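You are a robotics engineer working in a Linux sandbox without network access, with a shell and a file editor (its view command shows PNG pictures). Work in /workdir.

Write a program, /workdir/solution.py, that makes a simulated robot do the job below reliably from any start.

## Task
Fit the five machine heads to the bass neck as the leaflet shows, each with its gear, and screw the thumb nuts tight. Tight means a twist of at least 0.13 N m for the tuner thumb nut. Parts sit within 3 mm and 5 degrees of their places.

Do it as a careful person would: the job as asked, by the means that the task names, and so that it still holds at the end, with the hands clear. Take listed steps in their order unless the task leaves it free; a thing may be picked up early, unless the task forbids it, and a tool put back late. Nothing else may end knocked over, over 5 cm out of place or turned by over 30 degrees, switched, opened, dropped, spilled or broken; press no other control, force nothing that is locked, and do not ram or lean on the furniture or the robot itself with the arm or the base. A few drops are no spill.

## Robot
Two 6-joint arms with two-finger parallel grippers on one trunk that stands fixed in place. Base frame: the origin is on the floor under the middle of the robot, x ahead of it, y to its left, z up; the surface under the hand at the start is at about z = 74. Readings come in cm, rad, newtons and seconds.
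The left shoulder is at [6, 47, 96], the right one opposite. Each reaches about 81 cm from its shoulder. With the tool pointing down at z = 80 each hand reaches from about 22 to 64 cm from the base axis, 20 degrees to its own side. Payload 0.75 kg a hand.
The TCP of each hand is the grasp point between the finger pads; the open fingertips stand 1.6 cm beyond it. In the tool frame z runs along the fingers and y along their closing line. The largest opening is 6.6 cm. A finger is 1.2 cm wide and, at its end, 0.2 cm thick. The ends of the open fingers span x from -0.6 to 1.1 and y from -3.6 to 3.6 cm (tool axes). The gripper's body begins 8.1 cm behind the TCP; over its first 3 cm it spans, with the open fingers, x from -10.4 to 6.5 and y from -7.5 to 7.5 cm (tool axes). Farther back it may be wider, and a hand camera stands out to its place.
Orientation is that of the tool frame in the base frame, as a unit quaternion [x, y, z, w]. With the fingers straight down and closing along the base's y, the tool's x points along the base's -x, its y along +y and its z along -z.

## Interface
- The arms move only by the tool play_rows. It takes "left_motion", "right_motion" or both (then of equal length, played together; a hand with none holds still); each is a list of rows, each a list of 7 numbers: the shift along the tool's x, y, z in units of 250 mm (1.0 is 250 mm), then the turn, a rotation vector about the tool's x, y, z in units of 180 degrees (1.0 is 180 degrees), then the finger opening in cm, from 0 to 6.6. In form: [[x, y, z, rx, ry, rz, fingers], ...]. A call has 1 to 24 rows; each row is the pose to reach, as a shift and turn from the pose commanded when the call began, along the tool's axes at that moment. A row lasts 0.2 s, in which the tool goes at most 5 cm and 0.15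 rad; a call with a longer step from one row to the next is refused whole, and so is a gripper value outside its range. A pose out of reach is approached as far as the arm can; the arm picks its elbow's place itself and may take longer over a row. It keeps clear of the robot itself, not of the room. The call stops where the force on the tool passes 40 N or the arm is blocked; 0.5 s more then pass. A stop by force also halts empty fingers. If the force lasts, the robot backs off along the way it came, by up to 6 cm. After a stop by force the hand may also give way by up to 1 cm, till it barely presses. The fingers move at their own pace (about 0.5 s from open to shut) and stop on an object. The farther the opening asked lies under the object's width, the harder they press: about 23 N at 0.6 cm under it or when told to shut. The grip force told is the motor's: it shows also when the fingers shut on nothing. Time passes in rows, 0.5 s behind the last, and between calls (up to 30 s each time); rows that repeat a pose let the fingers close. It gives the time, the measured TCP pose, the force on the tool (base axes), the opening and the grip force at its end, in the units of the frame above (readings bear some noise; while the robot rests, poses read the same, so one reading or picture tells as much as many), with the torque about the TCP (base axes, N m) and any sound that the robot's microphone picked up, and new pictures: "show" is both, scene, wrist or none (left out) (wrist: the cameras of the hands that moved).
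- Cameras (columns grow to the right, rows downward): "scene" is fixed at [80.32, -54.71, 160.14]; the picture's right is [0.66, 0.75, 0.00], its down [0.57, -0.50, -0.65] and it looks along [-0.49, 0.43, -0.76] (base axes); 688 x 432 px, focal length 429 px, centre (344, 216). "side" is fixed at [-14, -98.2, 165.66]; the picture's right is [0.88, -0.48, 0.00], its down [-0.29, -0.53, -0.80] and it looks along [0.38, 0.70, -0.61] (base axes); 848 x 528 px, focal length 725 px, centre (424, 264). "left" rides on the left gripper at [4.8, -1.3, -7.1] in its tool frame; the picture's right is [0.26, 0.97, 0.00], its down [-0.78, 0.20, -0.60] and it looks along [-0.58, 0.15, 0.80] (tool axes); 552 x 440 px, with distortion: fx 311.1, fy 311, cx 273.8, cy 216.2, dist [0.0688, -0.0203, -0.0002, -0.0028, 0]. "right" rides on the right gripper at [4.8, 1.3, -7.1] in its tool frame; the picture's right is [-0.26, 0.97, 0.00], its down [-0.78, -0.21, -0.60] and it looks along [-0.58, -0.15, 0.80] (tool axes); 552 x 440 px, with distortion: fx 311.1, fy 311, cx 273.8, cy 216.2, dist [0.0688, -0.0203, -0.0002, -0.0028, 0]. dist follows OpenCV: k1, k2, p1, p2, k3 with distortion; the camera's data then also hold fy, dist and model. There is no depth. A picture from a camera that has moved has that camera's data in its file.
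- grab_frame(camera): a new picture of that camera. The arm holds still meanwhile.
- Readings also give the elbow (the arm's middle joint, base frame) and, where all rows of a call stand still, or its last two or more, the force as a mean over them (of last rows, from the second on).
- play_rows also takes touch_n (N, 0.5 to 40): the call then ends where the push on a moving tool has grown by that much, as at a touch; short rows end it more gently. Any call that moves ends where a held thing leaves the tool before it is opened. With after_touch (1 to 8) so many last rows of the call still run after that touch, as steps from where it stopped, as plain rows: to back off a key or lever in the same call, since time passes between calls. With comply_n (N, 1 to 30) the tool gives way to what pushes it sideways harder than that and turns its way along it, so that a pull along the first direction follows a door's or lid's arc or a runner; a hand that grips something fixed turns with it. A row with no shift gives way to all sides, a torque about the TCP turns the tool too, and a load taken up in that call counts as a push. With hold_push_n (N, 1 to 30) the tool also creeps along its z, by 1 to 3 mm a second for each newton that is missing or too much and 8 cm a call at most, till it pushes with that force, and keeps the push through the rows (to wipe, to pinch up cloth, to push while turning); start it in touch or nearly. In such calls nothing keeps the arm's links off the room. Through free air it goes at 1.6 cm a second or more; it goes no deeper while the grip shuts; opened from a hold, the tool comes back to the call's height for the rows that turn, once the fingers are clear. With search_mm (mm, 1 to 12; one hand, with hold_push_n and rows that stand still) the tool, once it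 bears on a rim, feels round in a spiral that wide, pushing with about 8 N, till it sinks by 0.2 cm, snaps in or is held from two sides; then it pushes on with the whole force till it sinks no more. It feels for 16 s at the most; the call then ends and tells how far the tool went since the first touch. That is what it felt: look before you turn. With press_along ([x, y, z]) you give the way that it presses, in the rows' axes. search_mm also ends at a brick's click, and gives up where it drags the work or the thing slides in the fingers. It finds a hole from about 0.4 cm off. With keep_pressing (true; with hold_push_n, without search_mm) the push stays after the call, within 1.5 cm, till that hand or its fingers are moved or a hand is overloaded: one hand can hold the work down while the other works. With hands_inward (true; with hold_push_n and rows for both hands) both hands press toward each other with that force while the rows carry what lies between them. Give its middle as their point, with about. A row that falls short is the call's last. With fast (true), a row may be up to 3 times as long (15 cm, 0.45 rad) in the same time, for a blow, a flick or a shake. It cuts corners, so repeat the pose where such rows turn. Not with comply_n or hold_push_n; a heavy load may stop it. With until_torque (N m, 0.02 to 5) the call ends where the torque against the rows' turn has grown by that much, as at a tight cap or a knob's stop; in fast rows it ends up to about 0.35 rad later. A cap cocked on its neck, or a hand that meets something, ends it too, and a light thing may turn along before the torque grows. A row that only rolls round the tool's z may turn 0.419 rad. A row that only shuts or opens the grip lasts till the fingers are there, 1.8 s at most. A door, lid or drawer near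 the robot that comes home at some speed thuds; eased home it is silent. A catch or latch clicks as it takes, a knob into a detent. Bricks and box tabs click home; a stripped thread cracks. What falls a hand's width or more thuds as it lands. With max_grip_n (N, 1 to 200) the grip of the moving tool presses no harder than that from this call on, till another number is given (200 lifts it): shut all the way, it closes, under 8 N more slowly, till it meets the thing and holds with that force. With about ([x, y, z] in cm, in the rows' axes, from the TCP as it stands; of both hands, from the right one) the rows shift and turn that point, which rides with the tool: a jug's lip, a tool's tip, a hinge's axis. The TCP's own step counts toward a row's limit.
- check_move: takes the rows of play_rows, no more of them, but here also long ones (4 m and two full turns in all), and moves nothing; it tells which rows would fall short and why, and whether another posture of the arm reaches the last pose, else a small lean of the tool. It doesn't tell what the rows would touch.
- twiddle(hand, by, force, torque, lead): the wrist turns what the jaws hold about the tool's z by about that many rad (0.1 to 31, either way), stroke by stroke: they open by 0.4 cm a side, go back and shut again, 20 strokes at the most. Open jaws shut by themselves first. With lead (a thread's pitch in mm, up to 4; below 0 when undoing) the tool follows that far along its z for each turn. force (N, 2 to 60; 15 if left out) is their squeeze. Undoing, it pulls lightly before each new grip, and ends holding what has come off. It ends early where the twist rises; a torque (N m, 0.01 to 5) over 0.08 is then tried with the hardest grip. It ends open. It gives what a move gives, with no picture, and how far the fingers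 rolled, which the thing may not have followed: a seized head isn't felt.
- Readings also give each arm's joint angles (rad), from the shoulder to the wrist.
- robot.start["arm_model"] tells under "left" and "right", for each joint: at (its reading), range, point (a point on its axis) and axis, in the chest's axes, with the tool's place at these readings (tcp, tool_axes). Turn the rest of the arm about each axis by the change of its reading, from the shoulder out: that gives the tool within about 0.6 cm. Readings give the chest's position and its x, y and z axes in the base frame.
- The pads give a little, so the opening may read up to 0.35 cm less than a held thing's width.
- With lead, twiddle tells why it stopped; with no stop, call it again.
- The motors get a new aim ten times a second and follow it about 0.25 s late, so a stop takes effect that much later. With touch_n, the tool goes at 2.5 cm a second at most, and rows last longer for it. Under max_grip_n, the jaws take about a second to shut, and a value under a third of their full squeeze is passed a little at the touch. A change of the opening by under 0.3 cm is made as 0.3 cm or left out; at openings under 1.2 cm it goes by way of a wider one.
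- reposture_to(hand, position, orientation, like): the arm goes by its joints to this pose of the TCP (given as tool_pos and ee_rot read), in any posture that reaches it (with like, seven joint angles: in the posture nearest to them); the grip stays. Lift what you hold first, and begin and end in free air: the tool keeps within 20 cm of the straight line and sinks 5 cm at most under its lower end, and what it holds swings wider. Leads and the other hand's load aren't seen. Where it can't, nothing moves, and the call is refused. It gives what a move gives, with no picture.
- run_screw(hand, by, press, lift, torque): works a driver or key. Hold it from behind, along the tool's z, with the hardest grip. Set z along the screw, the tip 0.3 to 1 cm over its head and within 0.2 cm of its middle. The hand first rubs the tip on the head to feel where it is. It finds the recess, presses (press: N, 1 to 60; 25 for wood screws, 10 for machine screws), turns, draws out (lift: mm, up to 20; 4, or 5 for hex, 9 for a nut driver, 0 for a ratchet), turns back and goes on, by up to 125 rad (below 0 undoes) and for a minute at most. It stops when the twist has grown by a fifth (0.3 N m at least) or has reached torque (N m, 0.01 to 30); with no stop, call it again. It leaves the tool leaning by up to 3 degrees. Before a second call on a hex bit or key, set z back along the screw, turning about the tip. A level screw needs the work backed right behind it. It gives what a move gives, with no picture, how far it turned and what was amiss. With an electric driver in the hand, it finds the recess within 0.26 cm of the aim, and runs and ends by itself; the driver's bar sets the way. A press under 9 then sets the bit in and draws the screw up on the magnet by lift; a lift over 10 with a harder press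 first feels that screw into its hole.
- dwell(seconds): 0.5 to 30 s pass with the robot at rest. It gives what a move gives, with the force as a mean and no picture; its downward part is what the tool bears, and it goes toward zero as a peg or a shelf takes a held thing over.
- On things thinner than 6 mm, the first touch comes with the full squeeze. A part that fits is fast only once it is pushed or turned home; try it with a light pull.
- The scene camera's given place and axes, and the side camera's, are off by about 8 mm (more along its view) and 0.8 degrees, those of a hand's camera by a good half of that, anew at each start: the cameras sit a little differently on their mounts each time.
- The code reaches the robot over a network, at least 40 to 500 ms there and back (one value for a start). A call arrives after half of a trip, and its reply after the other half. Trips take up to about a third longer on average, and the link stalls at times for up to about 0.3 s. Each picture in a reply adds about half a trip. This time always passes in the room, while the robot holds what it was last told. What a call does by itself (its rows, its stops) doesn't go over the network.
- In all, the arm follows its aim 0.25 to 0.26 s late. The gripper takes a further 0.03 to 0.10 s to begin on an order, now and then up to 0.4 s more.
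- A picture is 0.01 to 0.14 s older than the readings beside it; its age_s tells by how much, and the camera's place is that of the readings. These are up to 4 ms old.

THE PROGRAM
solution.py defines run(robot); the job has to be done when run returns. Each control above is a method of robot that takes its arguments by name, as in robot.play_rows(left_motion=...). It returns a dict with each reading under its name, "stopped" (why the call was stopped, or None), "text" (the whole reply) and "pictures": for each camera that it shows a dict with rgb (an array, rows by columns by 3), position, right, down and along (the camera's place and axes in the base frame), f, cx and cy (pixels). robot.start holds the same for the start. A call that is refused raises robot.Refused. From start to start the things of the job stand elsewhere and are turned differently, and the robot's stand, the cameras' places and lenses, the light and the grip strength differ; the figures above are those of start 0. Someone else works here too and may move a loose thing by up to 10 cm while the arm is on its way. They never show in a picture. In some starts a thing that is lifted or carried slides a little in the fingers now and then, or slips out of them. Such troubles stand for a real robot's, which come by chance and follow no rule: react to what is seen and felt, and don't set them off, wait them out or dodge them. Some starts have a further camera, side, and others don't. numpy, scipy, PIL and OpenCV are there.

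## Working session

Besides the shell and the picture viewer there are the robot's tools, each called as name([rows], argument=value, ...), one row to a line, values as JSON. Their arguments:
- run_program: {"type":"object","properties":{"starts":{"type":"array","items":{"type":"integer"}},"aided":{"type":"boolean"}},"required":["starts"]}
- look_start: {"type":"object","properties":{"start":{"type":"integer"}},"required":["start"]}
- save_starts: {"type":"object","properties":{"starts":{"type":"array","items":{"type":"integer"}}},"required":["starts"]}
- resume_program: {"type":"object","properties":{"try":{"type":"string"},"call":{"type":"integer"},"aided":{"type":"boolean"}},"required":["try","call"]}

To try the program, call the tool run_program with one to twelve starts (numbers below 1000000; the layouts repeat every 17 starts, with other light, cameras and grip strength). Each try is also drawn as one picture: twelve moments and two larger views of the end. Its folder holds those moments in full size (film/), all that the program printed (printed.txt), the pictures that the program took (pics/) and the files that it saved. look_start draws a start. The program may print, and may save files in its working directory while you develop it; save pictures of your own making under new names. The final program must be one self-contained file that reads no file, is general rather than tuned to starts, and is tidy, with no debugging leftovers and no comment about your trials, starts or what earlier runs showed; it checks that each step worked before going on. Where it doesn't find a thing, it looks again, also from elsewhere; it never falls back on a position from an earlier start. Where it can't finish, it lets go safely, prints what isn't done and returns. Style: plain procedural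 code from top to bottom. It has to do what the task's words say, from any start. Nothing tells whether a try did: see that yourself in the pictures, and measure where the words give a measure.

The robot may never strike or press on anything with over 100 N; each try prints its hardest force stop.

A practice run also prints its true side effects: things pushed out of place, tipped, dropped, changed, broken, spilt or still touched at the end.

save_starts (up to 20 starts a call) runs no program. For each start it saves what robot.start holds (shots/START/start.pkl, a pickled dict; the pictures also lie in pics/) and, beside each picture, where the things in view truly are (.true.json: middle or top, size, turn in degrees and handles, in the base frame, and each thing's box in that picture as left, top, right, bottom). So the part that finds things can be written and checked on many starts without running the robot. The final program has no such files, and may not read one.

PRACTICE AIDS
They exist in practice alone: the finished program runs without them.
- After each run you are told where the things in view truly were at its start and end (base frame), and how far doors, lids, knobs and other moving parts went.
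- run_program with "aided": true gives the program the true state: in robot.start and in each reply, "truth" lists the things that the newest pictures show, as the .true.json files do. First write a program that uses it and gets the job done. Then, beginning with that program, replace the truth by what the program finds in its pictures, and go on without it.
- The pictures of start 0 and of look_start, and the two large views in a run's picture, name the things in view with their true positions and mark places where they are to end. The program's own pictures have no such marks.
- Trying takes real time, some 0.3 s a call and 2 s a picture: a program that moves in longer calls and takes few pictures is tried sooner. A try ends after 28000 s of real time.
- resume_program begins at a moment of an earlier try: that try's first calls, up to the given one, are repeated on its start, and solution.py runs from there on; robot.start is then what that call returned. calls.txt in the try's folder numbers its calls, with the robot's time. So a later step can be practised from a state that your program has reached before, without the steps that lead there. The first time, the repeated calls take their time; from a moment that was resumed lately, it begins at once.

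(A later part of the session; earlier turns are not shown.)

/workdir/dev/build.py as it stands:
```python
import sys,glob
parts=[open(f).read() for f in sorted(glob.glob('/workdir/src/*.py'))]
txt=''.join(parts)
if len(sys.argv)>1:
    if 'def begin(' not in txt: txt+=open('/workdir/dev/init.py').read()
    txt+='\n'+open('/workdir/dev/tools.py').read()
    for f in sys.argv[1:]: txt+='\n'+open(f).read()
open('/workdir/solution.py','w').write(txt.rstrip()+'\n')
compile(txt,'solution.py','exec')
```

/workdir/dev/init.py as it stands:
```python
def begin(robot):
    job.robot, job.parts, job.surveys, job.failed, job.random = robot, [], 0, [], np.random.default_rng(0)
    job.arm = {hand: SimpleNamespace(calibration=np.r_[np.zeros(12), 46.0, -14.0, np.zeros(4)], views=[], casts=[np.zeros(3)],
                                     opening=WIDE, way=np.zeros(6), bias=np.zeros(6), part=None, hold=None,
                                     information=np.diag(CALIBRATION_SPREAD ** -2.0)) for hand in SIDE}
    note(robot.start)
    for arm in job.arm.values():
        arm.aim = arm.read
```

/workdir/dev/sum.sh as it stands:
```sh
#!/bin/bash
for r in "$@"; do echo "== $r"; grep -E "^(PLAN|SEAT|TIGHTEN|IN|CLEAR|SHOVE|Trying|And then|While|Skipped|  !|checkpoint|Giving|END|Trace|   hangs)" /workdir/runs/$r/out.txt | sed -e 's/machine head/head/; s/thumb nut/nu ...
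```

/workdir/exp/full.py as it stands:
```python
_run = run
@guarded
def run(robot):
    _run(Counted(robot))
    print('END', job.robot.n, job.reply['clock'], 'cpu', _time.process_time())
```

```bash
cd /workdir && cat src/80_job.py
```

```text
# ---------------------------------------------------------------- the job

# Height over the headstock at which each part ends, and at which the fingers bring it.
HEAD.level, HEAD.release, HEAD.insert = 0.0, 0.0, insert_head
GEAR.level, GEAR.release, GEAR.insert = 0.17, 1.0, insert_gear
NUT.level, NUT.release, NUT.insert = 0.87, 1.36, insert_nut


def seat_pose(shape, seat, height):
    base = shifted(SEATS[seat], job.neck) if shape is HEAD else pose(p=[*fitted(HEAD, seat).T[:2, 3], NECK_TOP])
    return shifted(base, height * UP)


def sits(part, seat, height):
    """Whether a part is on this seat, and at most this much higher than it is to end."""
    goal = seat_pose(part.shape, seat, part.shape.level)
    off = middle_of(part) - apply(goal, part.shape.middle)
    square = gap(part.T, goal)[1] < 0.12 if part.shape is HEAD else abs(part.T[2, 2]) > 0.95
    return square and norm(off[:2]) < 0.45 and -0.4 < off[2] < height


def take_as_fitted(part, seat):
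    goal = seat_pose(part.shape, seat, part.shape.level)
    yaw = turn_of(inv(goal) @ part.T)[2]
    part.T = pose(goal[:3, :3] @ rot_z(yaw), [*part.T[:2, 3], goal[2, 3]]) if part.shape is HEAD else goal
    part.seat = seat


def check_seat(part, seat, hand, height):
    """Look from two sides, or more if that leaves a doubt, whether a part is on its seat, at most this much too high."""
    shape, goal, views = part.shape, seat_pose(part.shape, seat, part.shape.level), []
    tilt = 0.05 if shape is HEAD else 0.02
    for _ in range(3):
        views = look(hand, apply(goal, shape.middle), 16 if shape is HEAD else 13, 2, earlier=views)
        T, quality = refit(part, views, [0.3, 0.3, 0.5, tilt, tilt, tilt], (10, 8, 6, 4, 3, 2), shifted(goal, 0.25 * UP))
        [keep(v, 'seat', H=T, shape=shape.look) for v in views[-2:]]; print('SEAT', shape.name, seat, (T - goal)[:3, 3].round(2), np.degrees(turn_of(inv(goal) @ T)).round(1), 'q %.2f' % quality)  # DEV
        if quality > 0.45 and (shape is not GEAR or shows_brass(views, goal)):
            part.T = T
            if sits(part, seat, height):
                return True
    return False


def shows_brass(views, T):
    """Whether any picture shows brass without glare where a gear would be at this pose."""
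    pixels = [likeness(view, "matt brass")[silhouette(view, M @ T, GEAR) > hidden(view)] for view, M in on_board(views)]
    return any(like.sum() > 0.12 * len(like) for like in pixels)


def lay_aside(hand):
    """Put the held part down on the mat: as it can rest there if the hand can manage that, or else as it hangs."""
    arm, part = job.arm[hand], job.arm[hand].part
    try:
        lift(hand, pose(p=NECK_TOP * UP), part.shape.release + part.shape.rise)
    except Trouble:
        withdraw(hand)
    bearing = np.arctan2(*(arm.read[:3, 3] - shoulder(hand))[1::-1])
    hanging = [axes_for(lean, bearing, bearing + roll) @ arm.hold[:3, :3] for lean in (0.1, 0.45) for roll in (-1, 0, 1)]
    for rests, height in [(part.shape.rests, 0.2), (hanging, 0.2), (hanging, 1.5)]:
        places = shifted(resting_places(part, rests), height * UP)
        costs, poses = easiest(part.shape, [(hand, actual_grasp(hand))], places, obstacles(), 3)
        if np.isfinite(costs).any():
            break
    else:
        raise Trouble("there is no place to lay the %s down" % part.shape.name)
    travel(hand, shifted(poses[costs.argmin(), 0], 3 * UP) @ inv(arm.hold))
    try:
        lower(hand, poses[costs.argmin(), 0], 0.0, 0, 0.4)
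    finally:
        let_go(hand)


def free_hands():
    """After a mishap: lay down what a hand still holds, look for what it has lost, and draw the hands back."""
    for hand, arm in job.arm.items():
        if arm.part and arm.opening == 0 and set_fingers(hand, 0) > arm.part.shape.thinnest:
            lay_aside(hand)
        lost, arm.part = arm.part, None
        below = np.array([*apply(tool(hand), TIP)[:2], MAT_TOP + 2])
        forget([lost])
        if room(tool(hand)[None], gripper_points(arm.width), obstacles())[0] < 1:
            set_fingers(hand, min(max(arm.opening, arm.width + 1), WIDE))
            withdraw(hand)
        if lost:
            list_parts(look(hand, below, 25, 3), lost.shape, below[:2] - 13, below[:2] + 13)


def recover(trouble):
    print("Trying again:", trouble)
    for _ in range(5):
        try:
            return free_hands()
        except Trouble as further:
            print("And then:", further)
    raise Trouble("the hands can't be freed")


def reach_cost(nut, solids):
    return pick_costs(nut, all_choices(NUT), solids)[0].min()


def paddle_poses(nut, way):
    """Poses of a machine head in which its paddle hangs behind the nut, with its face toward it."""
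    facing = [np.stack([-UP, np.cross(z, -UP), z], 1) for z in (way, -way)]
    middles = [middle_of(nut) - 1.6 * way + 1.45 * UP + aside * np.cross(way, UP) for aside in (-0.35, 0.35)]
    return [pose(R, middle - R @ PADDLE) for middle in middles for face in facing for R in face @ SPINS[np.r_[-6:7:2], :3, :3]]


def plan_shove(nut, later):
    """The machine head, the grasp, the head's pose and the shift that best push a nut to where a hand can take it."""
    choices, heads, best = all_choices(HEAD), loose(HEAD), (np.inf, None, None, None)
    picks = [pick_costs(head, choices, obstacles(head))[0] + 3 * (1 - head.quality) for head in heads]
    solids, body = obstacles(nut), skin(HEAD.solids, 0.7)
    for way, length in ((way, length) for way in circle(1, 16) for length in (5, 8, 11)):
        shifts = np.linspace(0, length, length + 1)[:, None] * way
        if distance(solids[len(BENCH):], middle_of(nut) + shifts[2:]).min() < 1.3:
            continue
        there = reach_cost(SimpleNamespace(shape=NUT, T=shifted(nut.T, shifts[-1])), solids + later) + 0.05 * length
        starts = [T for T in paddle_poses(nut, way) if there < best[0] and
                  distance(solids[len(BENCH):], apply(T, body) + np.vstack([shifts, UP, 2 * UP, 3 * UP])[:, None]).min() > 0.4]
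        if starts and heads:
            costs = np.max([easiest(HEAD, choices, shifted(np.array(starts), by), solids, 3)[0] for by in shifts[[0, length // 2, -1]]], 0)
            total = there + costs + np.array(picks)[:, None]
            head, start, k = np.unravel_index(total.argmin(), total.shape)
            if total.min() < best[0]:
                best = total.min(), heads[head], SimpleNamespace(hand=choices[k][0], grasp=choices[k][1], end=starts[start]), shifts[-1]
    if np.isinf(best[0]):
        raise Trouble("the thumb nut can't be pushed anywhere")
    print('SHOVE', job.robot.n, best[0], best[2].hand, best[2].grasp.name, middle_of(best[1]).round(1), best[2].end[:3, 3].round(1), best[3].round(1))  # DEV
    return best[1:]


def shove(nut, later):
    """Push a nut that no hand can get at over the mat, with the paddle of a machine head."""
    head, step, shift = plan_shove(nut, later)
    inspect(head)
    step.start = head.T
    if np.isinf(pick_costs(head, [(step.hand, step.grasp)], obstacles(head))[0][0]):
        raise Trouble("the machine head lies otherwise than it seemed")
    pick(head, step)
    carry(step.hand, step.end, 3)
    for share, height in (0, 1), (0, 0), (0.5, 0), (1, 0), (0.9, 3):
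        lower(step.hand, shifted(step.end, share * shift), height)
        keep(snap(step.hand), 'shove', held=job.arm[step.hand].hold, shape='metal')  # DEV
    nut.T = shifted(nut.T, shift - 0.55 * unit(shift))
    lay_aside(step.hand)


def free_nuts():
    """Move the nuts that are out of reach, and those that the fitted machine heads would put out of reach."""
    later = [solid for seat in SEATS for solid in placed(seat, HEAD.solids)]
    for attempt in range(6):
        if attempt % 2 == 0 and len(loose(NUT)) < len(SEATS):
            survey([NUT])
        for nut in loose(NUT):
            now, then = reach_cost(nut, FURNITURE), reach_cost(nut, FURNITURE + later)
            if then >= max(now + 0.3, 1.2):
                print('CLEAR?', middle_of(nut).round(1), now, then)  # DEV
                try:
                    inspect(nut)
                    if np.isinf(reach_cost(nut, FURNITURE)):
                        shove(nut, later)
                    else:
                        step = plan(nut, None)
                        pick(nut, step)
                        put_down(step.hand, step.end)
                    inspect(nut)
                except Trouble as trouble:
                    recover(trouble)


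def bring(part, seat):
    """Take a loose part to a seat, by way of the mat if it needs another grasp."""
    shape = part.shape
    for _ in range(5):
        inspect(part)
        for free in range(len(SEATS)):
            if not fitted(shape, free) and sits(part, free, 0.25 if shape is not NUT else 0.75):
                return take_as_fitted(part, free)
        step = plan(part, seat_pose(shape, seat, shape.release))
        print('PLAN', job.robot.n, 't%.0f' % job.reply['clock'], shape.name, seat, step.hand, step.grasp.name, np.degrees(np.arcsin(step.grasp.T[2, 0] if step.grasp.name != 'post' else 0)).round(), step.start[:3, 3].round(1), 'tilt', np.degrees(np.arccos(step.start[2, 2].clip(-1, 1))).round(), step.end[:3, 3].round(1), step.cost.round(2), 'q %.2f' % part.quality)  # DEV
        pick(part, step)
        if step.last:
            shape.insert(step.hand, step.end, seat)
            if not check_seat(part, seat, step.hand, 0.25 if shape is HEAD else 0.75):
                raise Trouble("the %s doesn't sit right" % shape.name)
            return take_as_fitted(part, seat)
        put_down(step.hand, step.end)


def urgency(part, seat):
    """Near parts come first and those that gave trouble last, but one that is in the way on the seat before all."""
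    return -1 if norm(middle_of(part) - SEATS[seat][:3, 3]) < 3 else norm(middle_of(part) - HEADSTOCK) + 15 * part.tries


def fit_part(shape, seat):
    """Get one part onto a seat."""
    for _ in range(14):
        if all(part.tries > 2 for part in loose(shape)):
            survey([shape])
        if loose(shape):
            part = min(loose(shape), key=lambda p: urgency(p, seat))
            try:
                bring(part, seat)
            except Trouble as trouble:
                part.tries += 1
                recover(trouble)
        if fitted(shape, seat):
            return
    raise Trouble("a %s can't be fitted" % shape.name)


def fit_nut(seat):
    """Get a nut onto a stud and screw it tight."""
    for _ in range(8):
        if not fitted(NUT, seat):
            fit_part(NUT, seat)
        nut = fitted(NUT, seat)
        try:
            if check_seat(nut, seat, tighten(nut, seat), 0.28):
                return take_as_fitted(nut, seat)
        except Trouble as trouble:
            recover(trouble)
        if not check_seat(nut, seat, nearer_hand(middle_of(nut)), 0.75):
            nut.seat = None
    raise Trouble("a thumb nut can't be screwed tight")


def begin(robot):
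    job.robot, job.random = robot, np.random.default_rng(0)
    job.parts, job.failed, job.tight, job.surveys, job.neck = [], [], set(), 0, np.zeros(3)
    job.arm = {hand: SimpleNamespace(calibration=np.r_[np.zeros(12), 46.0, -14.0, np.zeros(4)], views=[], casts=[np.zeros(3)],
                                     opening=WIDE, way=np.zeros(6), bias=np.zeros(6), part=None, hold=None,
                                     information=np.diag(CALIBRATION_SPREAD ** -2.0)) for hand in SIDE}
    note(robot.start)
    for arm in job.arm.values():
        arm.aim = arm.read


def get_ready():
    """Calibrate both arms on the board and list the parts."""
    for hand in 2 * list(SIDE):
        if not job.arm[hand].views:
            park(OTHER[hand])
            if find_board(hand):
                calibrate_arm(hand)
    if not all(arm.views for arm in job.arm.values()):
        raise Trouble("the cameras don't find the headstock")
    survey([HEAD, GEAR, NUT])
    for a in job.arm.values(): a.views = a.views[:1]  # DEV
    [print(p.shape.name, middle_of(p).round(1), round(p.quality, 2)) for p in job.parts]  # DEV


def assemble():
    free_nuts()
    for shape in (HEAD, GEAR):
        for seat in range(len(SEATS)):
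            if not fitted(shape, seat):
                fit_part(shape, seat)
        checkpoint(shape.look)  # DEV
    for seat in range(len(SEATS)):
        fit_nut(seat)
        job.tight.add(seat)
        checkpoint('nut%d' % seat)  # DEV


def run(robot):
    begin(robot)
    try:
        get_ready()
        checkpoint('over')  # DEV
        assemble()
    except (Trouble, robot.Refused) as trouble:
        print("Giving up:", trouble)
    for step in (free_hands, lambda: park("left"), lambda: park("right")):
        try:
            step()
        except (Trouble, robot.Refused) as trouble:
            print("While clearing the hands:", trouble)
    for seat in range(len(SEATS)):
        missing = [shape.name for shape in (HEAD, GEAR, NUT) if not fitted(shape, seat)]
        if seat not in job.tight:
            print("Not done at hole %d: %s" % (seat + 1, "no " + ", ".join(missing) if missing else "the thumb nut isn't tight"))
    if len(job.tight) == len(SEATS):
        print("All five machine heads are on, each with its gear and a tight thumb nut.")
```

```bash
cd /workdir && python3 dev/build.py exp/full.py && wc -l solution.py
```

```text
2135 solution.py
```

run_program(starts=[63,17,18,19,20,21,24,25,30,31,32,33])

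```text
start 63: the program ran to its end; ended at 5005 s after 2074 calls; force stops 0; side effects: none; picture: runs/050_start63/film.png
truly, at the start (base frame, cm): machine head middle [69.2, 42.3, 75.2], turned 17.0 degrees; tuner gear middle [51.9, -21.0, 76.4], turned -90.0 degrees; machine head middle [48.4, 9.6, 76.5], turned 156.0 degrees; tuner gear middle [51.9, -26.6, 76.4], turned -90.0 degrees; machine head middle [39.7, 15.3, 75.8], turned 133.0 degrees; tuner gear middle [51.9, -32.2, 76.4], turned -90.0 degrees; machine head middle [52.9, 37.4, 75.2], turned 47.0 degrees; tuner gear middle [51.9, -37.8, 76.4], turned -90.0 degrees; machine head middle [43.5, 25.4, 75.7], turned 58.0 degrees; tuner gear middle [51.9, -43.4, 76.4], turned -90.0 degrees; tuner thumb nut middle [41.8, -30.8, 75.8], turned -133.0 degrees; tuner thumb nut middle [68.3, -12.0, 75.8], turned 106.0 degrees; tuner thumb nut middle [55.8, -23.3, 75.8], turned -131.0 degrees; tuner thumb nut middle [42.6, -35.2, 75.8], turned -13.0 degrees; tuner thumb nut middle [44.7, -48.7, 75.8], turned -107.0 degrees; neck work board middle [58.1, -17.5, 76.3], turned -90.0 degrees
truly, at the end (base frame, cm): machine head middle [57.5, 3.0, 78.4], turned -94.0 degrees; tuner gear middle [64.3, 0.2, 79.7], turned 15.0 degrees; machine head middle [67.1, 1.0, 78.4], turned 87.0 degrees; tuner gear middle [64.4, -5.8, 79.7], turned 26.0 degrees; machine head middle [57.5, -8.6, 78.4], turned -93.0 degrees; tuner gear middle [60.2, -7.7, 79.7], turned 54.0 degrees; machine head middle [57.5, -2.8, 78.4], turned -93.0 degrees; tuner gear middle [60.2, -1.9, 79.7], turned 64.0 degrees; machine head middle [67.1, -4.8, 78.4], turned 87.0 degrees; tuner gear middle [60.3, 3.9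, 79.7], turned 45.0 degrees; tuner thumb nut middle [60.2, -7.7, 80.6], turned -15.0 degrees; tuner thumb nut middle [64.4, 0.1, 80.6], turned 140.0 degrees; tuner thumb nut middle [64.3, -5.7, 80.6], turned -65.0 degrees; tuner thumb nut middle [60.2, -1.9, 80.6], turned 63.0 degrees; tuner thumb nut middle [60.3, 3.9, 80.6], turned 89.0 degrees; bass neck middle [61.9, -30.7, 77.9], turned -90.0 degrees
All five machine heads are on, each with its gear and a tight thumb nut.

start 17: the program ran to its end; ended at 4263 s after 1793 calls; force stops 0; side effects: none; picture: runs/050_start17/film.png
truly, at the start (base frame, cm): machine head middle [43.3, 39.9, 75.2], turned 135.0 degrees; tuner gear middle [36.9, -21.0, 76.4], turned -90.0 degrees; machine head middle [50.1, 26.8, 76.5], turned 110.0 degrees; tuner gear middle [36.9, -26.6, 76.4], turned -90.0 degrees; machine head middle [34.9, 2.4, 76.5], turned -120.0 degrees; tuner gear middle [36.9, -32.2, 76.4], turned -90.0 degrees; machine head middle [34.3, 33.2, 75.6], turned -36.0 degrees; tuner gear middle [36.9, -37.8, 76.4], turned -90.0 degrees; machine head middle [37.0, 16.7, 76.5], turned 176.0 degrees; tuner gear middle [36.9, -43.4, 76.4], turned -90.0 degrees; tuner thumb nut middle [36.4, -9.4, 75.8], turned -165.0 degrees; tuner thumb nut middle [53.8, -21.8, 75.8], turned 47.0 degrees; tuner thumb nut middle [29.3, -8.7, 75.8], turned 109.0 degrees; tuner thumb nut middle [43.0, -35.1, 75.8], turned -118.0 degrees; tuner thumb nut middle [43.1, -48.1, 75.8], turned -50.0 degrees; neck work board middle [43.1, -17.5, 76.3], turned -90.0 degrees
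truly, at the end (base frame, cm): machine head middle [42.5, 2.6, 78.4], turned -90.0 degrees; machine head middle [42.4, -8.8, 78.4], turned -93.0 degrees; tuner gear middle [49.3, -6.0, 79.7], turned -112.0 degrees; machine head middle [52.1, 0.8, 78.4], turned 87.0 degrees; tuner gear middle [45.2, -7.9, 79.7], turned -30.0 degrees; machine head middle [42.4, -3.0, 78.4], turned -94.0 degrees; tuner gear middle [45.2, 3.7, 79.7], turned -166.0 degrees; machine head middle [52.1, -5.0, 78.4], turned 87.0 degrees; tuner gear middle [45.2, -2.1, 79.7], turned 27.0 degrees; tuner thumb nut middle [42.0, -4.5, 75.8], turned -159.0 degrees; tuner thumb nut middle [49.3, -5.9, 80.6], turned 55.0 degrees; tuner thumb nut middle [49.3, -0.1, 80.6], turned 63.0 degrees; tuner thumb nut middle [45.2, -7.9, 80.6], turned -162.0 degrees; tuner thumb nut middle [45.2, -2.1, 80.6], turned -90.0 degrees; bass neck middle [46.9, -30.9, 77.9], turned -90.0 degrees; neck work board middle [43.1, -17.5, 76.3], turned -90.0 degrees
Giving up: a thumb nut can't be fitted
Not done at hole 5: no thumb nut

start 18: the program ran to its end; ended at 3534 s after 1495 calls; force stops 0; side effects: none; picture: runs/050_start18/film.png
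truly, at the start (base frame, cm): machine head middle [49.2, 39.5, 75.8], turned 169.0 degrees; tuner gear middle [36.9, -16.0, 76.4], turned -90.0 degrees; machine head middle [43.4, 29.1, 76.3], turned 175.0 degrees; tuner gear middle [36.9, -21.6, 76.4], turned -90.0 degrees; machine head middle [34.1, 13.3, 76.5], turned 101.0 degrees; tuner gear middle [36.9, -27.2, 76.4], turned -90.0 degrees; machine head middle [40.0, 38.9, 77.6], turned -88.0 degrees; tuner gear middle [36.9, -32.8, 76.4], turned -90.0 degrees; machine head middle [28.9, 24.8, 76.5], turned -52.0 degrees; tuner gear middle [36.9, -38.4, 76.4], turned -90.0 degrees; tuner thumb nut middle [57.4, -7.6, 75.8], turned 101.0 degrees; tuner thumb nut middle [28.0, -19.4, 75.8], turned -179.0 degrees; tuner thumb nut middle [37.7, -11.6, 75.8], turned 51.0 degrees; tuner thumb nut middle [54.0, -12.9, 75.8], turned -73.0 degrees; tuner thumb nut middle [31.5, -45.9, 75.8], turned 30.0 degrees; neck work board middle [43.1, -12.5, 76.3], turned -90.0 degrees
truly, at the end (base frame, cm): machine head middle [42.4, 2.0, 78.4], turned -93.0 degrees; tuner gear middle [49.3, 4.8, 79.7], turned 46.0 degrees; machine head middle [52.0, 0.0, 78.4], turned 87.0 degrees; tuner gear middle [49.3, -1.0, 79.7], turned -31.0 degrees; machine head middle [52.1, 5.7, 78.4], turned 87.0 degrees; tuner gear middle [45.2, -2.9, 79.7], turned -142.0 degrees; machine head middle [42.4, 7.8, 78.4], turned -94.0 degrees; tuner gear middle [45.2, 8.6, 79.7], turned -2.0 degrees; machine head middle [42.4, -3.8, 78.4], turned -93.0 degrees; tuner gear middle [45.2, 2.9, 79.7], turned -84.0 degrees; tuner thumb nut middle [49.3, 4.8, 80.6], turned 125.0 degrees; tuner thumb nut middle [45.2, 2.8, 80.6], turned 94.0 degrees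; tuner thumb nut middle [49.3, -0.9, 80.6], turned 63.0 degrees; tuner thumb nut middle [45.2, -3.0, 80.6], turned -101.0 degrees; tuner thumb nut middle [45.2, 8.7, 80.6], turned -37.0 degrees; bass neck middle [46.9, -25.9, 77.9], turned -90.0 degrees
All five machine heads are on, each with its gear and a tight thumb nut.

start 19: the program ran to its end; ended at 3186 s after 1318 calls; force stops 0; side effects: none; picture: runs/050_start19/film.png
truly, at the start (base frame, cm): machine head middle [54.8, 42.5, 75.2], turned 97.0 degrees; tuner gear middle [41.9, -21.0, 76.4], turned -90.0 degrees; machine head middle [38.0, 14.0, 76.5], turned -95.0 degrees; tuner gear middle [41.9, -26.6, 76.4], turned -90.0 degrees; machine head middle [54.2, 17.0, 76.5], turned -10.0 degrees; tuner gear middle [41.9, -32.2, 76.4], turned -90.0 degrees; machine head middle [37.6, 37.5, 75.8], turned 79.0 degrees; tuner gear middle [41.9, -37.8, 76.4], turned -90.0 degrees; machine head middle [35.8, 6.5, 76.5], turned 160.0 degrees; tuner gear middle [41.9, -43.4, 76.4], turned -90.0 degrees; tuner thumb nut middle [47.5, -17.1, 75.8], turned -91.0 degrees; tuner thumb nut middle [29.7, -26.8, 74.5], turned 162.0 degrees; tuner thumb nut middle [60.1, -23.3, 75.8], turned 166.0 degrees; tuner thumb nut middle [42.5, -13.6, 75.8], turned -162.0 degrees; tuner thumb nut middle [47.7, -46.8, 75.8], turned 28.0 degrees; bass neck middle [51.8, -30.9, 77.9], turned -90.0 degrees
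truly, at the end (base frame, cm): machine head middle [47.5, 2.9, 78.4], turned -94.0 degrees; tuner gear middle [54.3, -0.1, 79.7], turned 32.0 degrees; machine head middle [57.1, -4.9, 78.4], turned 87.0 degrees; tuner gear middle [54.3, -5.8, 79.7], turned -123.0 degrees; machine head middle [47.4, -8.7, 78.4], turned -93.0 degrees; tuner gear middle [50.2, -7.8, 79.7], turned 161.0 degrees; machine head middle [47.5, -2.9, 78.4], turned -93.0 degrees; tuner gear middle [50.2, -2.0, 79.7], turned 72.0 degrees; machine head middle [57.1, 0.9, 78.4], turned 89.0 degrees; tuner gear middle [50.3, 3.8, 79.7], turned 39.0 degrees; tuner thumb nut middle [54.3, -5.8, 80.6], turned -70.0 degrees; tuner thumb nut middle [50.2, -2.0, 80.6], turned 4.0 degrees; tuner thumb nut middle [50.2, -7.8, 80.6], turned 131.0 degrees; tuner thumb nut middle [54.3, -0.1, 80.6], turned -128.0 degrees; tuner thumb nut middle [50.2, 3.8, 80.6], turned 40.0 degrees; bass neck middle [51.9, -30.8, 77.9], turned -90.0 degrees
All five machine heads are on, each with its gear and a tight thumb nut.

start 20: the program ran to its end; ended at 2626 s after 1179 calls; force stops 0; side effects: none; picture: runs/050_start20/film.png
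truly, at the start (base frame, cm): machine head middle [59.9, 33.4, 75.1], turned -103.0 degrees; tuner gear middle [41.9, -26.0, 76.4], turned -90.0 degrees; machine head middle [57.4, 18.3, 77.9], turned -90.0 degrees; tuner gear middle [41.9, -31.6, 76.4], turned -90.0 degrees; machine head middle [57.4, 11.1, 77.9], turned -90.0 degrees; tuner gear middle [41.9, -37.2, 76.4], turned -90.0 degrees; machine head middle [39.2, 35.9, 75.2], turned 49.0 degrees; tuner gear middle [41.9, -42.8, 76.4], turned -90.0 degrees; machine head middle [35.9, -10.1, 76.5], turned -151.0 degrees; tuner gear middle [41.9, -48.4, 76.4], turned -90.0 degrees; tuner thumb nut middle [59.7, -29.1, 75.8], turned -138.0 degrees; tuner thumb nut middle [47.6, -28.2, 75.8], turned 107.0 degrees; tuner thumb nut middle [42.2, -17.8, 75.8], turned -64.0 degrees; tuner thumb nut middle [35.7, -45.7, 75.8], turned 98.0 degrees; tuner thumb nut middle [29.5, -39.0, 74.5], turned 42.0 degrees; bass neck middle [51.8, -35.9, 77.9], turned -90.0 degrees
truly, at the end (base frame, cm): machine head middle [47.5, -7.9, 78.4], turned -93.0 degrees; tuner gear middle [54.4, -5.0, 79.7], turned -33.0 degrees; machine head middle [47.4, -13.6, 78.4], turned -93.0 degrees; tuner gear middle [54.3, -10.7, 79.7], turned -104.0 degrees; machine head middle [57.1, -9.9, 78.4], turned 87.0 degrees; tuner gear middle [50.2, -12.7, 79.7], turned -25.0 degrees; machine head middle [47.5, -2.0, 78.4], turned -94.0 degrees; tuner gear middle [50.2, -6.9, 79.7], turned 58.0 degrees; machine head middle [57.1, -4.1, 78.4], turned 87.0 degrees; tuner gear middle [50.2, -1.1, 79.7], turned -143.0 degrees; tuner thumb nut middle [50.2, -12.7, 80.6], turned -176.0 degrees; tuner thumb nut middle [54.3, -10.8, 80.6],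 turned 118.0 degrees; tuner thumb nut middle [54.3, -4.9, 80.6], turned -141.0 degrees; tuner thumb nut middle [50.2, -1.2, 80.6], turned 37.0 degrees; tuner thumb nut middle [50.2, -7.0, 80.6], turned -126.0 degrees; bass neck middle [51.9, -35.8, 77.9], turned -90.0 degrees
All five machine heads are on, each with its gear and a tight thumb nut.

start 21: the program ran to its end; ended at 3025 s after 1259 calls; force stops 0; side effects: none; picture: runs/050_start21/film.png
truly, at the start (base frame, cm): machine head middle [56.4, 47.1, 75.0], turned -118.0 degrees; tuner gear middle [41.9, -11.0, 76.4], turned -90.0 degrees; machine head middle [57.3, 33.3, 77.6], turned 83.0 degrees; tuner gear middle [41.9, -16.6, 76.4], turned -90.0 degrees; machine head middle [34.0, 12.4, 76.5], turned 88.0 degrees; tuner gear middle [41.9, -22.2, 76.4], turned -90.0 degrees; machine head middle [33.0, 41.9, 75.8], turned -131.0 degrees; tuner gear middle [41.9, -27.8, 76.4], turned -90.0 degrees; machine head middle [34.0, 30.3, 76.5], turned 102.0 degrees; tuner gear middle [41.9, -33.4, 76.4], turned -90.0 degrees; tuner thumb nut middle [40.9, -5.1, 75.8], turned -99.0 degrees; tuner thumb nut middle [47.7, -14.9, 75.8], turned 33.0 degrees; tuner thumb nut middle [35.8, -27.0, 75.8], turned 139.0 degrees; tuner thumb nut middle [34.3, 1.0, 75.8], turned -166.0 degrees; tuner thumb nut middle [41.9, -37.7, 75.8], turned 153.0 degrees; bass neck middle [51.8, -20.9, 77.9], turned -90.0 degrees
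truly, at the end (base frame, cm): machine head middle [47.5, 12.6, 78.4], turned -94.0 degrees; tuner gear middle [54.3, 9.7, 79.7], turned -122.0 degrees; machine head middle [57.0, 4.8, 78.4], turned 87.0 degrees; tuner gear middle [54.3, 3.8, 79.7], turned -11.0 degrees; machine head middle [57.1, 10.6, 78.4], turned 87.0 degrees; tuner gear middle [50.2, 1.9, 79.7], turned 65.0 degrees; machine head middle [47.4, 6.7, 78.4], turned -93.0 degrees; tuner gear middle [50.2, 7.6, 79.7], turned -100.0 degrees; machine head middle [47.4, 1.0, 78.4], turned -93.0 degrees; tuner gear middle [50.2, 13.5, 79.7], turned 91.0 degrees; tuner thumb nut middle [54.3, 9.7, 80.6], turned -102.0 degrees; tuner thumb nut middle [50.2, 1.9, 80.6], turned 85.0 degrees; tuner thumb nut middle [50.2, 7.6, 80.6], turned -96.0 degrees; tuner thumb nut middle [54.3, 3.9, 80.6], turned -142.0 degrees; tuner thumb nut middle [50.2, 13.5, 80.6], turned 37.0 degrees; bass neck middle [51.9, -21.1, 77.9], turned -90.0 degrees
All five machine heads are on, each with its gear and a tight thumb nut.

start 24: the program ran to its end; ended at 3594 s after 1571 calls; force stops 0; side effects: none; picture: runs/050_start24/film.png
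truly, at the start (base frame, cm): machine head middle [56.5, 40.7, 75.7], turned -108.0 degrees; tuner gear middle [46.9, -16.0, 76.4], turned -90.0 degrees; machine head middle [62.4, 28.2, 77.9], turned -90.0 degrees; tuner gear middle [46.9, -21.6, 76.4], turned -90.0 degrees; machine head middle [65.1, 18.8, 77.8], turned 95.0 degrees; tuner gear middle [46.9, -27.2, 76.4], turned -90.0 degrees; machine head middle [46.3, 37.3, 77.6], turned 58.0 degrees; tuner gear middle [46.9, -32.8, 76.4], turned -90.0 degrees; machine head middle [35.2, 25.8, 75.8], turned 147.0 degrees; tuner gear middle [46.9, -38.4, 76.4], turned -90.0 degrees; tuner thumb nut middle [49.5, -9.4, 75.8], turned 64.0 degrees; tuner thumb nut middle [52.1, -19.7, 75.8], turned 111.0 degrees; tuner thumb nut middle [53.4, -29.5, 75.8], turned 171.0 degrees; tuner thumb nut middle [51.2, -5.8, 75.8], turned -107.0 degrees; tuner thumb nut middle [48.2, -46.1, 75.8], turned 124.0 degrees; bass neck middle [56.8, -25.9, 77.9], turned -90.0 degrees
truly, at the end (base frame, cm): machine head middle [52.5, 1.9, 78.4], turned -93.0 degrees; tuner gear middle [59.4, 4.8, 79.7], turned -103.0 degrees; machine head middle [62.1, -0.1, 78.4], turned 87.0 degrees; tuner gear middle [59.4, -1.0, 79.7], turned -90.0 degrees; machine head middle [62.1, 5.7, 78.4], turned 87.0 degrees; tuner gear middle [55.2, -2.9, 79.7], turned -21.0 degrees; machine head middle [52.5, 7.7, 78.4], turned -94.0 degrees; tuner gear middle [55.3, 2.7, 79.7], turned -24.0 degrees; machine head middle [52.5, -3.9, 78.4], turned -93.0 degrees; tuner gear middle [55.3, 8.7, 79.7], turned -24.0 degrees; tuner thumb nut middle [59.3, 4.8, 80.6], turned 140.0 degrees; tuner thumb nut middle [59.3, -1.0, 80.6], turned 171.0 degrees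; tuner thumb nut middle [55.2, 8.6, 80.6], turned -168.0 degrees; tuner thumb nut middle [55.2, -3.0, 80.6], turned -10.0 degrees; tuner thumb nut middle [55.2, 2.8, 80.6], turned 88.0 degrees; bass neck middle [56.9, -26.0, 77.9], turned -90.0 degrees
All five machine heads are on, each with its gear and a tight thumb nut.

start 25: the program ran to its end; ended at 2945 s after 1220 calls; force stops 0; side effects: none; picture: runs/050_start25/film.png
truly, at the start (base frame, cm): machine head middle [56.5, 33.3, 75.5], turned -19.0 degrees; tuner gear middle [41.9, -21.0, 76.4], turned -90.0 degrees; machine head middle [57.4, 23.3, 77.9], turned -90.0 degrees; tuner gear middle [41.9, -26.6, 76.4], turned -90.0 degrees; machine head middle [33.4, 3.2, 75.7], turned 56.0 degrees; tuner gear middle [41.9, -32.2, 76.4], turned -90.0 degrees; machine head middle [39.9, 35.9, 75.8], turned 171.0 degrees; tuner gear middle [41.9, -37.8, 76.4], turned -90.0 degrees; machine head middle [38.8, 19.5, 76.3], turned -22.0 degrees; tuner gear middle [41.9, -43.4, 76.4], turned -90.0 degrees; tuner thumb nut middle [45.1, -7.1, 75.8], turned 87.0 degrees; tuner thumb nut middle [38.5, -13.2, 75.8], turned 59.0 degrees; tuner thumb nut middle [58.9, -17.8, 75.8], turned 148.0 degrees; tuner thumb nut middle [33.0, -6.6, 75.8], turned 35.0 degrees; tuner thumb nut middle [42.9, -48.7, 75.8], turned 35.0 degrees; neck work board middle [48.1, -17.5, 76.3], turned -90.0 degrees
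truly, at the end (base frame, cm): machine head middle [47.5, -3.1, 78.4], turned -93.0 degrees; tuner gear middle [54.3, -0.3, 79.7], turned 28.0 degrees; machine head middle [47.4, -8.9, 78.4], turned -93.0 degrees; tuner gear middle [54.4, -6.1, 79.7], turned -24.0 degrees; machine head middle [57.1, 0.7, 78.4], turned 87.0 degrees; tuner gear middle [50.2, -8.0, 79.7], turned -104.0 degrees; machine head middle [47.5, 2.7, 78.4], turned -94.0 degrees; tuner gear middle [50.2, -2.1, 79.7], turned -113.0 degrees; machine head middle [57.1, -5.1, 78.4], turned 88.0 degrees; tuner gear middle [50.3, 3.6, 79.7], turned 42.0 degrees; tuner thumb nut middle [54.3, -0.2, 80.6], turned 101.0 degrees; tuner thumb nut middle [54.3, -6.0, 80.6], turned 118.0 degrees; tuner thumb nut middle [50.2, -8.0, 80.6], turned 151.0 degrees; tuner thumb nut middle [50.2, -2.2, 80.6], turned 133.0 degrees; tuner thumb nut middle [50.2, 3.6, 80.6], turned -18.0 degrees; bass neck middle [51.9, -31.0, 77.9], turned -90.0 degrees
All five machine heads are on, each with its gear and a tight thumb nut.

start 30: the program ran to its end; ended at 3152 s after 1384 calls; force stops 0; side effects: none; picture: runs/050_start30/film.png
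truly, at the start (base frame, cm): machine head middle [58.4, 49.4, 75.5], turned -7.0 degrees; tuner gear middle [36.9, -6.0, 76.4], turned -90.0 degrees; machine head middle [44.8, 42.6, 76.3], turned 160.0 degrees; tuner gear middle [36.9, -11.6, 76.4], turned -90.0 degrees; machine head middle [52.2, 28.8, 77.6], turned 94.0 degrees; tuner gear middle [36.9, -17.2, 76.4], turned -90.0 degrees; machine head middle [43.9, 54.3, 75.2], turned 22.0 degrees; tuner gear middle [36.9, -22.8, 76.4], turned -90.0 degrees; machine head middle [34.4, 27.8, 76.5], turned 58.0 degrees; tuner gear middle [36.9, -28.4, 76.4], turned -90.0 degrees; tuner thumb nut middle [56.0, -7.9, 75.8], turned 78.0 degrees; tuner thumb nut middle [31.6, 2.8, 75.8], turned -145.0 degrees; tuner thumb nut middle [27.3, -19.5, 75.8], turned -148.0 degrees; tuner thumb nut middle [53.8, -0.9, 75.8], turned 148.0 degrees; tuner thumb nut middle [27.9, -28.9, 75.8], turned -16.0 degrees; bass neck middle [46.8, -15.9, 77.9], turned -90.0 degrees
truly, at the end (base frame, cm): machine head middle [42.4, 12.0, 78.4], turned -93.0 degrees; tuner gear middle [49.3, 14.9, 79.7], turned -116.0 degrees; machine head middle [42.4, 6.2, 78.4], turned -93.0 degrees; tuner gear middle [49.2, 9.0, 79.7], turned -117.0 degrees; machine head middle [52.1, 15.9, 78.4], turned 90.0 degrees; tuner gear middle [45.2, 13.0, 79.7], turned 55.0 degrees; machine head middle [42.4, 17.8, 78.4], turned -94.0 degrees; tuner gear middle [45.2, 18.7, 79.7], turned -46.0 degrees; machine head middle [52.0, 10.0, 78.4], turned 87.0 degrees; tuner gear middle [45.2, 7.2, 79.7], turned 106.0 degrees; tuner thumb nut middle [45.2, 18.7, 80.6], turned 71.0 degrees; tuner thumb nut middle [49.3, 9.1, 80.6], turned -125.0 degrees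; tuner thumb nut middle [45.2, 7.1, 80.6], turned 75.0 degrees; tuner thumb nut middle [49.4, 14.9, 80.6], turned 30.0 degrees; tuner thumb nut middle [45.2, 12.9, 80.6], turned -146.0 degrees; bass neck middle [46.9, -15.9, 77.9], turned -90.0 degrees
All five machine heads are on, each with its gear and a tight thumb nut.

start 31: the program ran to its end; ended at 3482 s after 1328 calls; force stops 0; side effects: none; picture: runs/050_start31/film.png
truly, at the start (base frame, cm): machine head middle [31.0, 34.3, 75.8], turned -95.0 degrees; tuner gear middle [41.9, -16.0, 76.4], turned -90.0 degrees; machine head middle [61.6, 26.3, 77.6], turned -114.0 degrees; tuner gear middle [41.9, -21.6, 76.4], turned -90.0 degrees; machine head middle [37.1, 13.2, 76.5], turned -155.0 degrees; tuner gear middle [41.9, -27.2, 76.4], turned -90.0 degrees; machine head middle [43.9, 39.9, 77.2], turned -84.0 degrees; tuner gear middle [41.9, -32.8, 76.4], turned -90.0 degrees; machine head middle [46.9, 25.5, 77.6], turned 177.0 degrees; tuner gear middle [41.9, -38.4, 76.4], turned -90.0 degrees; tuner thumb nut middle [59.1, -7.3, 75.8], turned -16.0 degrees; tuner thumb nut middle [29.7, -14.2, 74.5], turned 38.0 degrees; tuner thumb nut middle [45.7, -16.1, 75.8], turned -14.0 degrees; tuner thumb nut middle [34.4, -11.9, 75.8], turned -94.0 degrees; tuner thumb nut middle [31.6, -39.9, 75.8], turned -153.0 degrees; neck work board middle [48.1, -12.5, 76.3], turned -90.0 degrees
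truly, at the end (base frame, cm): machine head middle [47.5, 1.9, 78.4], turned -94.0 degrees; tuner gear middle [54.4, 4.9, 79.7], turned 24.0 degrees; machine head middle [57.1, -0.1, 78.4], turned 87.0 degrees; tuner gear middle [54.4, -1.0, 79.7], turned -22.0 degrees; machine head middle [47.4, -3.8, 78.4], turned -93.0 degrees; tuner gear middle [50.2, -2.9, 79.7], turned -17.0 degrees; machine head middle [47.5, 7.7, 78.4], turned -94.0 degrees; tuner gear middle [50.2, 2.9, 79.7], turned 84.0 degrees; machine head middle [57.1, 5.8, 78.4], turned 88.0 degrees; tuner gear middle [50.2, 8.6, 79.7], turned 75.0 degrees; tuner thumb nut middle [54.3, 4.9, 80.6], turned 175.0 degrees; tuner thumb nut middle [50.2, 2.8, 80.6], turned 65.0 degrees; tuner thumb nut middle [54.3, -1.0, 80.6], turned 58.0 degrees; tuner thumb nut middle [50.2, -3.0, 80.6], turned -177.0 degrees; tuner thumb nut middle [50.2, 8.6, 80.6], turned 82.0 degrees; bass neck middle [51.9, -26.0, 77.9], turned -90.0 degrees
All five machine heads are on, each with its gear and a tight thumb nut.

start 32: the program ran to its end; ended at 2979 s after 1232 calls; force stops 0; side effects: none; picture: runs/050_start32/film.png
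truly, at the start (base frame, cm): machine head middle [55.8, 39.9, 75.2], turned 127.0 degrees; tuner gear middle [41.9, -21.0, 76.4], turned -90.0 degrees; machine head middle [50.3, 25.5, 76.5], turned 13.0 degrees; tuner gear middle [41.9, -26.6, 76.4], turned -90.0 degrees; machine head middle [52.3, 13.0, 76.5], turned -124.0 degrees; tuner gear middle [41.9, -32.2, 76.4], turned -90.0 degrees; machine head middle [44.9, 40.4, 75.2], turned 39.0 degrees; tuner gear middle [41.9, -37.8, 76.4], turned -90.0 degrees; machine head middle [35.5, 14.8, 76.5], turned -112.0 degrees; tuner gear middle [41.9, -43.4, 76.4], turned -90.0 degrees; tuner thumb nut middle [38.1, -12.7, 75.8], turned -115.0 degrees; tuner thumb nut middle [43.2, -10.9, 75.8], turned -131.0 degrees; tuner thumb nut middle [30.3, -37.0, 74.9], turned -136.0 degrees; tuner thumb nut middle [36.5, -40.0, 75.8], turned 8.0 degrees; tuner thumb nut middle [47.4, -48.5, 75.8], turned -2.0 degrees; bass neck middle [51.8, -30.9, 77.9], turned -90.0 degrees
truly, at the end (base frame, cm): machine head middle [47.4, -8.7, 78.4], turned -93.0 degrees; tuner gear middle [54.4, 0.0, 79.7], turned -129.0 degrees; machine head middle [47.4, -2.9, 78.4], turned -93.0 degrees; tuner gear middle [54.3, -5.9, 79.7], turned -22.0 degrees; machine head middle [57.1, 0.9, 78.4], turned 87.0 degrees; tuner gear middle [50.2, -7.8, 79.7], turned -74.0 degrees; machine head middle [47.5, 2.9, 78.4], turned -94.0 degrees; tuner gear middle [50.2, -1.9, 79.7], turned 84.0 degrees; machine head middle [57.1, -4.9, 78.4], turned 87.0 degrees; tuner gear middle [50.3, 3.8, 79.7], turned 30.0 degrees; tuner thumb nut middle [54.3, -5.8, 80.6], turned -11.0 degrees; tuner thumb nut middle [54.3, 0.0, 80.6], turned -137.0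 degrees; tuner thumb nut middle [50.2, -2.0, 80.6], turned 139.0 degrees; tuner thumb nut middle [50.2, -7.8, 80.6], turned 131.0 degrees; tuner thumb nut middle [50.2, 3.8, 80.6], turned 2.0 degrees; bass neck middle [51.9, -30.8, 77.9], turned -90.0 degrees
All five machine heads are on, each with its gear and a tight thumb nut.

start 33: the program ran to its end; ended at 3059 s after 1350 calls; force stops 0; side effects: none; picture: runs/050_start33/film.png
truly, at the start (base frame, cm): machine head middle [51.1, 47.6, 75.8], turned 66.0 degrees; tuner gear middle [36.9, -11.0, 76.4], turned -90.0 degrees; machine head middle [49.3, 33.4, 77.6], turned 91.0 degrees; tuner gear middle [36.9, -16.6, 76.4], turned -90.0 degrees; machine head middle [58.6, 20.1, 75.8], turned 30.0 degrees; tuner gear middle [36.9, -22.2, 76.4], turned -90.0 degrees; machine head middle [30.8, 46.1, 75.8], turned 56.0 degrees; tuner gear middle [36.9, -27.8, 76.4], turned -90.0 degrees; machine head middle [24.4, 29.3, 75.8], turned 138.0 degrees; tuner gear middle [36.9, -33.4, 76.4], turned -90.0 degrees; tuner thumb nut middle [40.7, -5.1, 75.8], turned 100.0 degrees; tuner thumb nut middle [34.8, 0.0, 75.8], turned 30.0 degrees; tuner thumb nut middle [26.4, -13.2, 75.8], turned -74.0 degrees; tuner thumb nut middle [28.2, -18.0, 75.8], turned -58.0 degrees; tuner thumb nut middle [32.9, -31.4, 75.8], turned 73.0 degrees; bass neck middle [46.8, -20.9, 77.9], turned -90.0 degrees
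truly, at the end (base frame, cm): machine head middle [42.4, 1.1, 78.4], turned -93.0 degrees; tuner gear middle [49.3, 9.8, 79.7], turned -124.0 degrees; machine head middle [52.0, 4.9, 78.4], turned 87.0 degrees; tuner gear middle [49.3, 4.0, 79.7], turned 154.0 degrees; machine head middle [52.0, 10.7, 78.4], turned 87.0 degrees; tuner gear middle [45.2, 2.0, 79.7], turned -129.0 degrees; machine head middle [42.4, 6.9, 78.4], turned -93.0 degrees; tuner gear middle [45.1, 7.8, 79.7], turned 49.0 degrees; machine head middle [42.4, 12.7, 78.4], turned -94.0 degrees; tuner gear middle [45.2, 13.6, 79.7], turned -120.0 degrees; tuner thumb nut middle [49.3, 9.8, 80.6], turned 89.0 degrees; tuner thumb nut middle [49.3, 4.0, 80.6], turned -68.0 degrees; tuner thumb nut middle [45.1, 2.0, 80.6], turned -115.0 degrees; tuner thumb nut middle [45.2, 7.8, 80.6], turned -5.0 degrees; tuner thumb nut middle [45.2, 13.6, 80.6], turned 45.0 degrees; bass neck middle [46.9, -21.0, 77.9], turned -90.0 degrees
All five machine heads are on, each with its gear and a tight thumb nut.
```

```bash
cd /workdir && dev/sum.sh 050_start17 | cut -c1-150 | tail -130
```

```text
== 050_start17
checkpoint over call 71 clock 144.6
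PLAN 77 t191 head 0 right plate 28 [-5.6 18.8 77.6] tilt 57 [ 6.1 17.4 79.6] 0.46 q 0.85
IN head after 1 [ 0.03 -0.09 2.45]
SEAT head 0 [ 0.03 -0.03 0.05] [0.5 0.2 0.6] q 0.85
PLAN 122 t279 head 1 left plate 20 [-5.9 31.4 77.6] tilt 57 [-11.1 26.6 77.5] 1.43 q 0.82
PLAN 146 t333 head 1 right plate 20 [-11.1 26.7 77.6] tilt 57 [ 6.1 11.6 79.6] 0.38 q 0.90
IN head after 0 [0.03 0. 2.74]
SEAT head 1 [0.09 0. 0.06] [ 0.3 -0. 0.6] q 0.87
PLAN 181 t405 head 2 left plate 41 [ 4.5 43.1 77.6] tilt 57 [ 1.9 9.6 79.6] 0.62 q 0.82
IN head after 3 [-0.17 0.1 2.64]
SEAT head 2 [-0.05 0.04 0.08] [-0.3 0.2 0. ] q 0.86
PLAN 238 t508 head 3 left stud -20 [-7.7 53. 77.2] tilt 27 [ 1.9 15.4 79.2] 1.91 q 0.82
IN head after 10 [-0.08 0.03 2.7 ]
SEAT head 3 [-0.1 0.04 0.08] [-1.1 0.4 0.6] q 0.87
PLAN 342 t676 head 4 left plate 50 [-1.6 55.3 76.3] tilt 57 [ 1.9 21.2 79.6] 0.8 q 0.79
IN head after 1 [-0.08 0.07 2.77]
SEAT head 4 [-0.06 0.08 0.04] [-2.4 -1.6 0.4] q 0.91
checkpoint metal call 376 clock 739.3
PLAN 384 t764 gear 0 right rim 20 [-6.2 -3.5 76.1] tilt 0 [ 6.1 17.4 80.2] 0.14 q 0.75
IN gear after 0 [-0.02 -0.1 -0.3 ]
SEAT gear 0 [-0.05 -0.08 0.12] [-2.4 -2. 0.7] q 0.64
PLAN 421 t830 gear 1 right rim 10 [-6.2 -9.1 76.1] tilt 0 [ 6.2 11.6 80.2] 0.03 q 0.74
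IN gear after 0 [-0.02 0.02 0.09]
SEAT gear 1 [-0.05 0.08 0.12] [ 3.3 0.1 -1.4] q 0.78
PLAN 456 t898 gear 2 right rim 0 [ -6.2 -14.7 76.1] tilt 0 [ 1.8 9.6 80.2] 0 q 0.89
IN gear after 0 [ 0. -0.13 0.13]
SEAT gear 2 [ 0.04 -0.07 0.09] [-2.6 1.9 -0.2] q 0.73
PLAN 491 t962 gear 3 right rim 10 [ -6.2 -20.3 76.1] tilt 0 [ 1.8 15.4 80.2] 0.03 q 0.89
 ! 502 play_rows right joints allow a turn about the tool's z of: [4.887, -1.047] | stopped in row 5 (right hand): the held thing left the t
Trying again: the right hand was stopped: stopped in row 5 (right hand): the held thing left the tool; the commanded pose is now the measure
PLAN 511 t1004 gear 3 right rim 10 [ -6.2 -25.9 76.1] tilt 0 [ 1.8 15.4 80.2] 0.03 q 0.77
IN gear after 0 [-0.01 -0.05 0.03]
SEAT gear 3 [ 0.01 -0.08 0.08] [-2.7 0.6 -0.9] q 0.77
Trying again: no gear lies where one was seen
Skipped a view: the right hand's camera can't get a view
PLAN 581 t1166 gear 4 right rim 20 [ -6.2 -20.3 76.1] tilt 0 [ 1.8 21.3 80.2] 0.18 q 0.79
IN gear after 0 [-0.04 -0.17 -0.23]
SEAT gear 4 [-0. -0.08 0.13] [ 1.7 1.7 -0.9] q 0.69
checkpoint brass call 612 clock 1217.0
Trying again: no nut lies where one was seen
PLAN 625 t1252 nut 0 left rim -28 [-13.8 8.8 75.3] tilt 0 [ 6.1 17.4 80.6] 0.32 q 0.89
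 hangs? down 0.71 up 0.12 by 0.89
 hangs? down 0.70 up 0.47 by 0.80
IN nut after 1 [ 0.01 0.01 -0.15]
SEAT nut 0 [0.01 0.23 0.66] [-2.1 -1.9 -0.3] q 0.65
TIGHTEN 675 t1352 0 left lean -35 half 0.79 cost 0.18
SEAT nut 0 [ 0.01 -0.09 -0. ] [1. 0.1 0.2] q 0.84
checkpoint nut0 call 764 clock 1603.1
PLAN 772 t1631 nut 1 right rim -28 [10.7 -4.3 75.3] tilt 0 [ 6.2 11.6 80.6] 0.24 q 0.91
 hangs? down 0.45 up 0.28 by 0.85
IN nut after 0 [-0.02 0.02 -0.08]
SEAT nut 1 [ 0.07 -0.06 0.42] [ 0.2 -0.8 0.5] q 0.81
TIGHTEN 814 t1715 1 right lean -20 half 0.79 cost 0.06
SEAT nut 1 [-0.02 -0.06 -0.02] [-0.1 1.2 -0.5] q 0.83
checkpoint nut1 call 904 clock 1966.2
PLAN 912 t1990 nut 2 right rim 10 [ -0.1 -17.6 75.4] tilt 0 [ 1.8 9.6 80.6] 0.2 q 0.74
 hangs? down 0.63 up 0.58 by 1.09
IN nut after 0 [ 0.09 -0.05 0.02]
SEAT nut 2 [ 0.25 -0.14 0.42] [ 1.4 -0.3 -0.1] q 0.83
TIGHTEN 954 t2080 2 right lean 0 half 0.79 cost 0.00
SEAT nut 2 [ 0.24 -0.08 0.01] [-0.2 -0. -0.4] q 0.77
checkpoint nut2 call 1043 clock 2332.3
Trying again: no nut lies where one was seen
Skipped a view: the right hand's camera can't get a view
Skipped a view: the left hand's camera can't get a view
Trying again: no nut lies where one was seen
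Skipped a view: the left hand's camera can't get a view
Skipped a view: the right hand's camera can't get a view
Skipped a view: the left hand's camera can't get a view
Trying again: no nut lies where one was seen
Trying again: no nut lies where one was seen
Skipped a view: the right hand's camera can't get a view
Trying again: no nut lies where one was seen
Trying again: no nut lies where one was seen
Trying again: no nut lies where one was seen
Skipped a view: the left hand's camera can't get a view
Trying again: no nut lies where one was seen
Trying again: no nut lies where one was seen
Trying again: no nut lies where one was seen
Skipped a view: the right hand's camera can't get a view
Skipped a view: the right hand's camera can't get a view
Trying again: no nut lies where one was seen
PLAN 1266 t2917 nut 3 right rim 41 [ -0. -30.6 75.3] tilt 0 [ 1.8 15.4 80.6] 1.74 q 0.59
 hangs? down 0.77 up 0.77 by 0.83
IN nut after 0 [-0. 0.08 -0.04]
SEAT nut 3 [ 0.37 -0.01 0.43] [ 1.2 -4.3 0.1] q 0.87
TIGHTEN 1319 t3041 3 right lean -20 half 0.79 cost 0.06
SEAT nut 3 [ 0.31 -0.05 0.03] [ 0.1 1.6 -0.8] q 0.83
checkpoint nut3 call 1413 clock 3299.2
Skipped a view: the left hand's camera can't get a view
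Trying again: no nut lies where one was seen
Trying again: no nut lies where one was seen
Trying again: no nut lies where one was seen
Skipped a view: the left hand's camera can't get a view
Skipped a view: the left hand's camera can't get a view
Trying again: no nut lies where one was seen
Skipped a view: the left hand's camera can't get a view
Trying again: no nut lies where one was seen
Skipped a view: the right hand's camera can't get a view
Trying again: no nut lies where one was seen
Trying again: no nut lies where one was seen
Trying again: no nut lies where one was seen
Skipped a view: the left hand's camera can't get a view
Skipped a view: the left hand's camera can't get a view
Trying again: no nut lies where one was seen
Trying again: no nut lies where one was seen
Skipped a view: the right hand's camera can't get a view
Skipped a view: the left hand's camera can't get a view
Trying again: no nut lies where one was seen
Trying again: no nut lies where one was seen
Giving up: a nut can't be fitted
END 1793 4262.9 cpu 521.090071301
```

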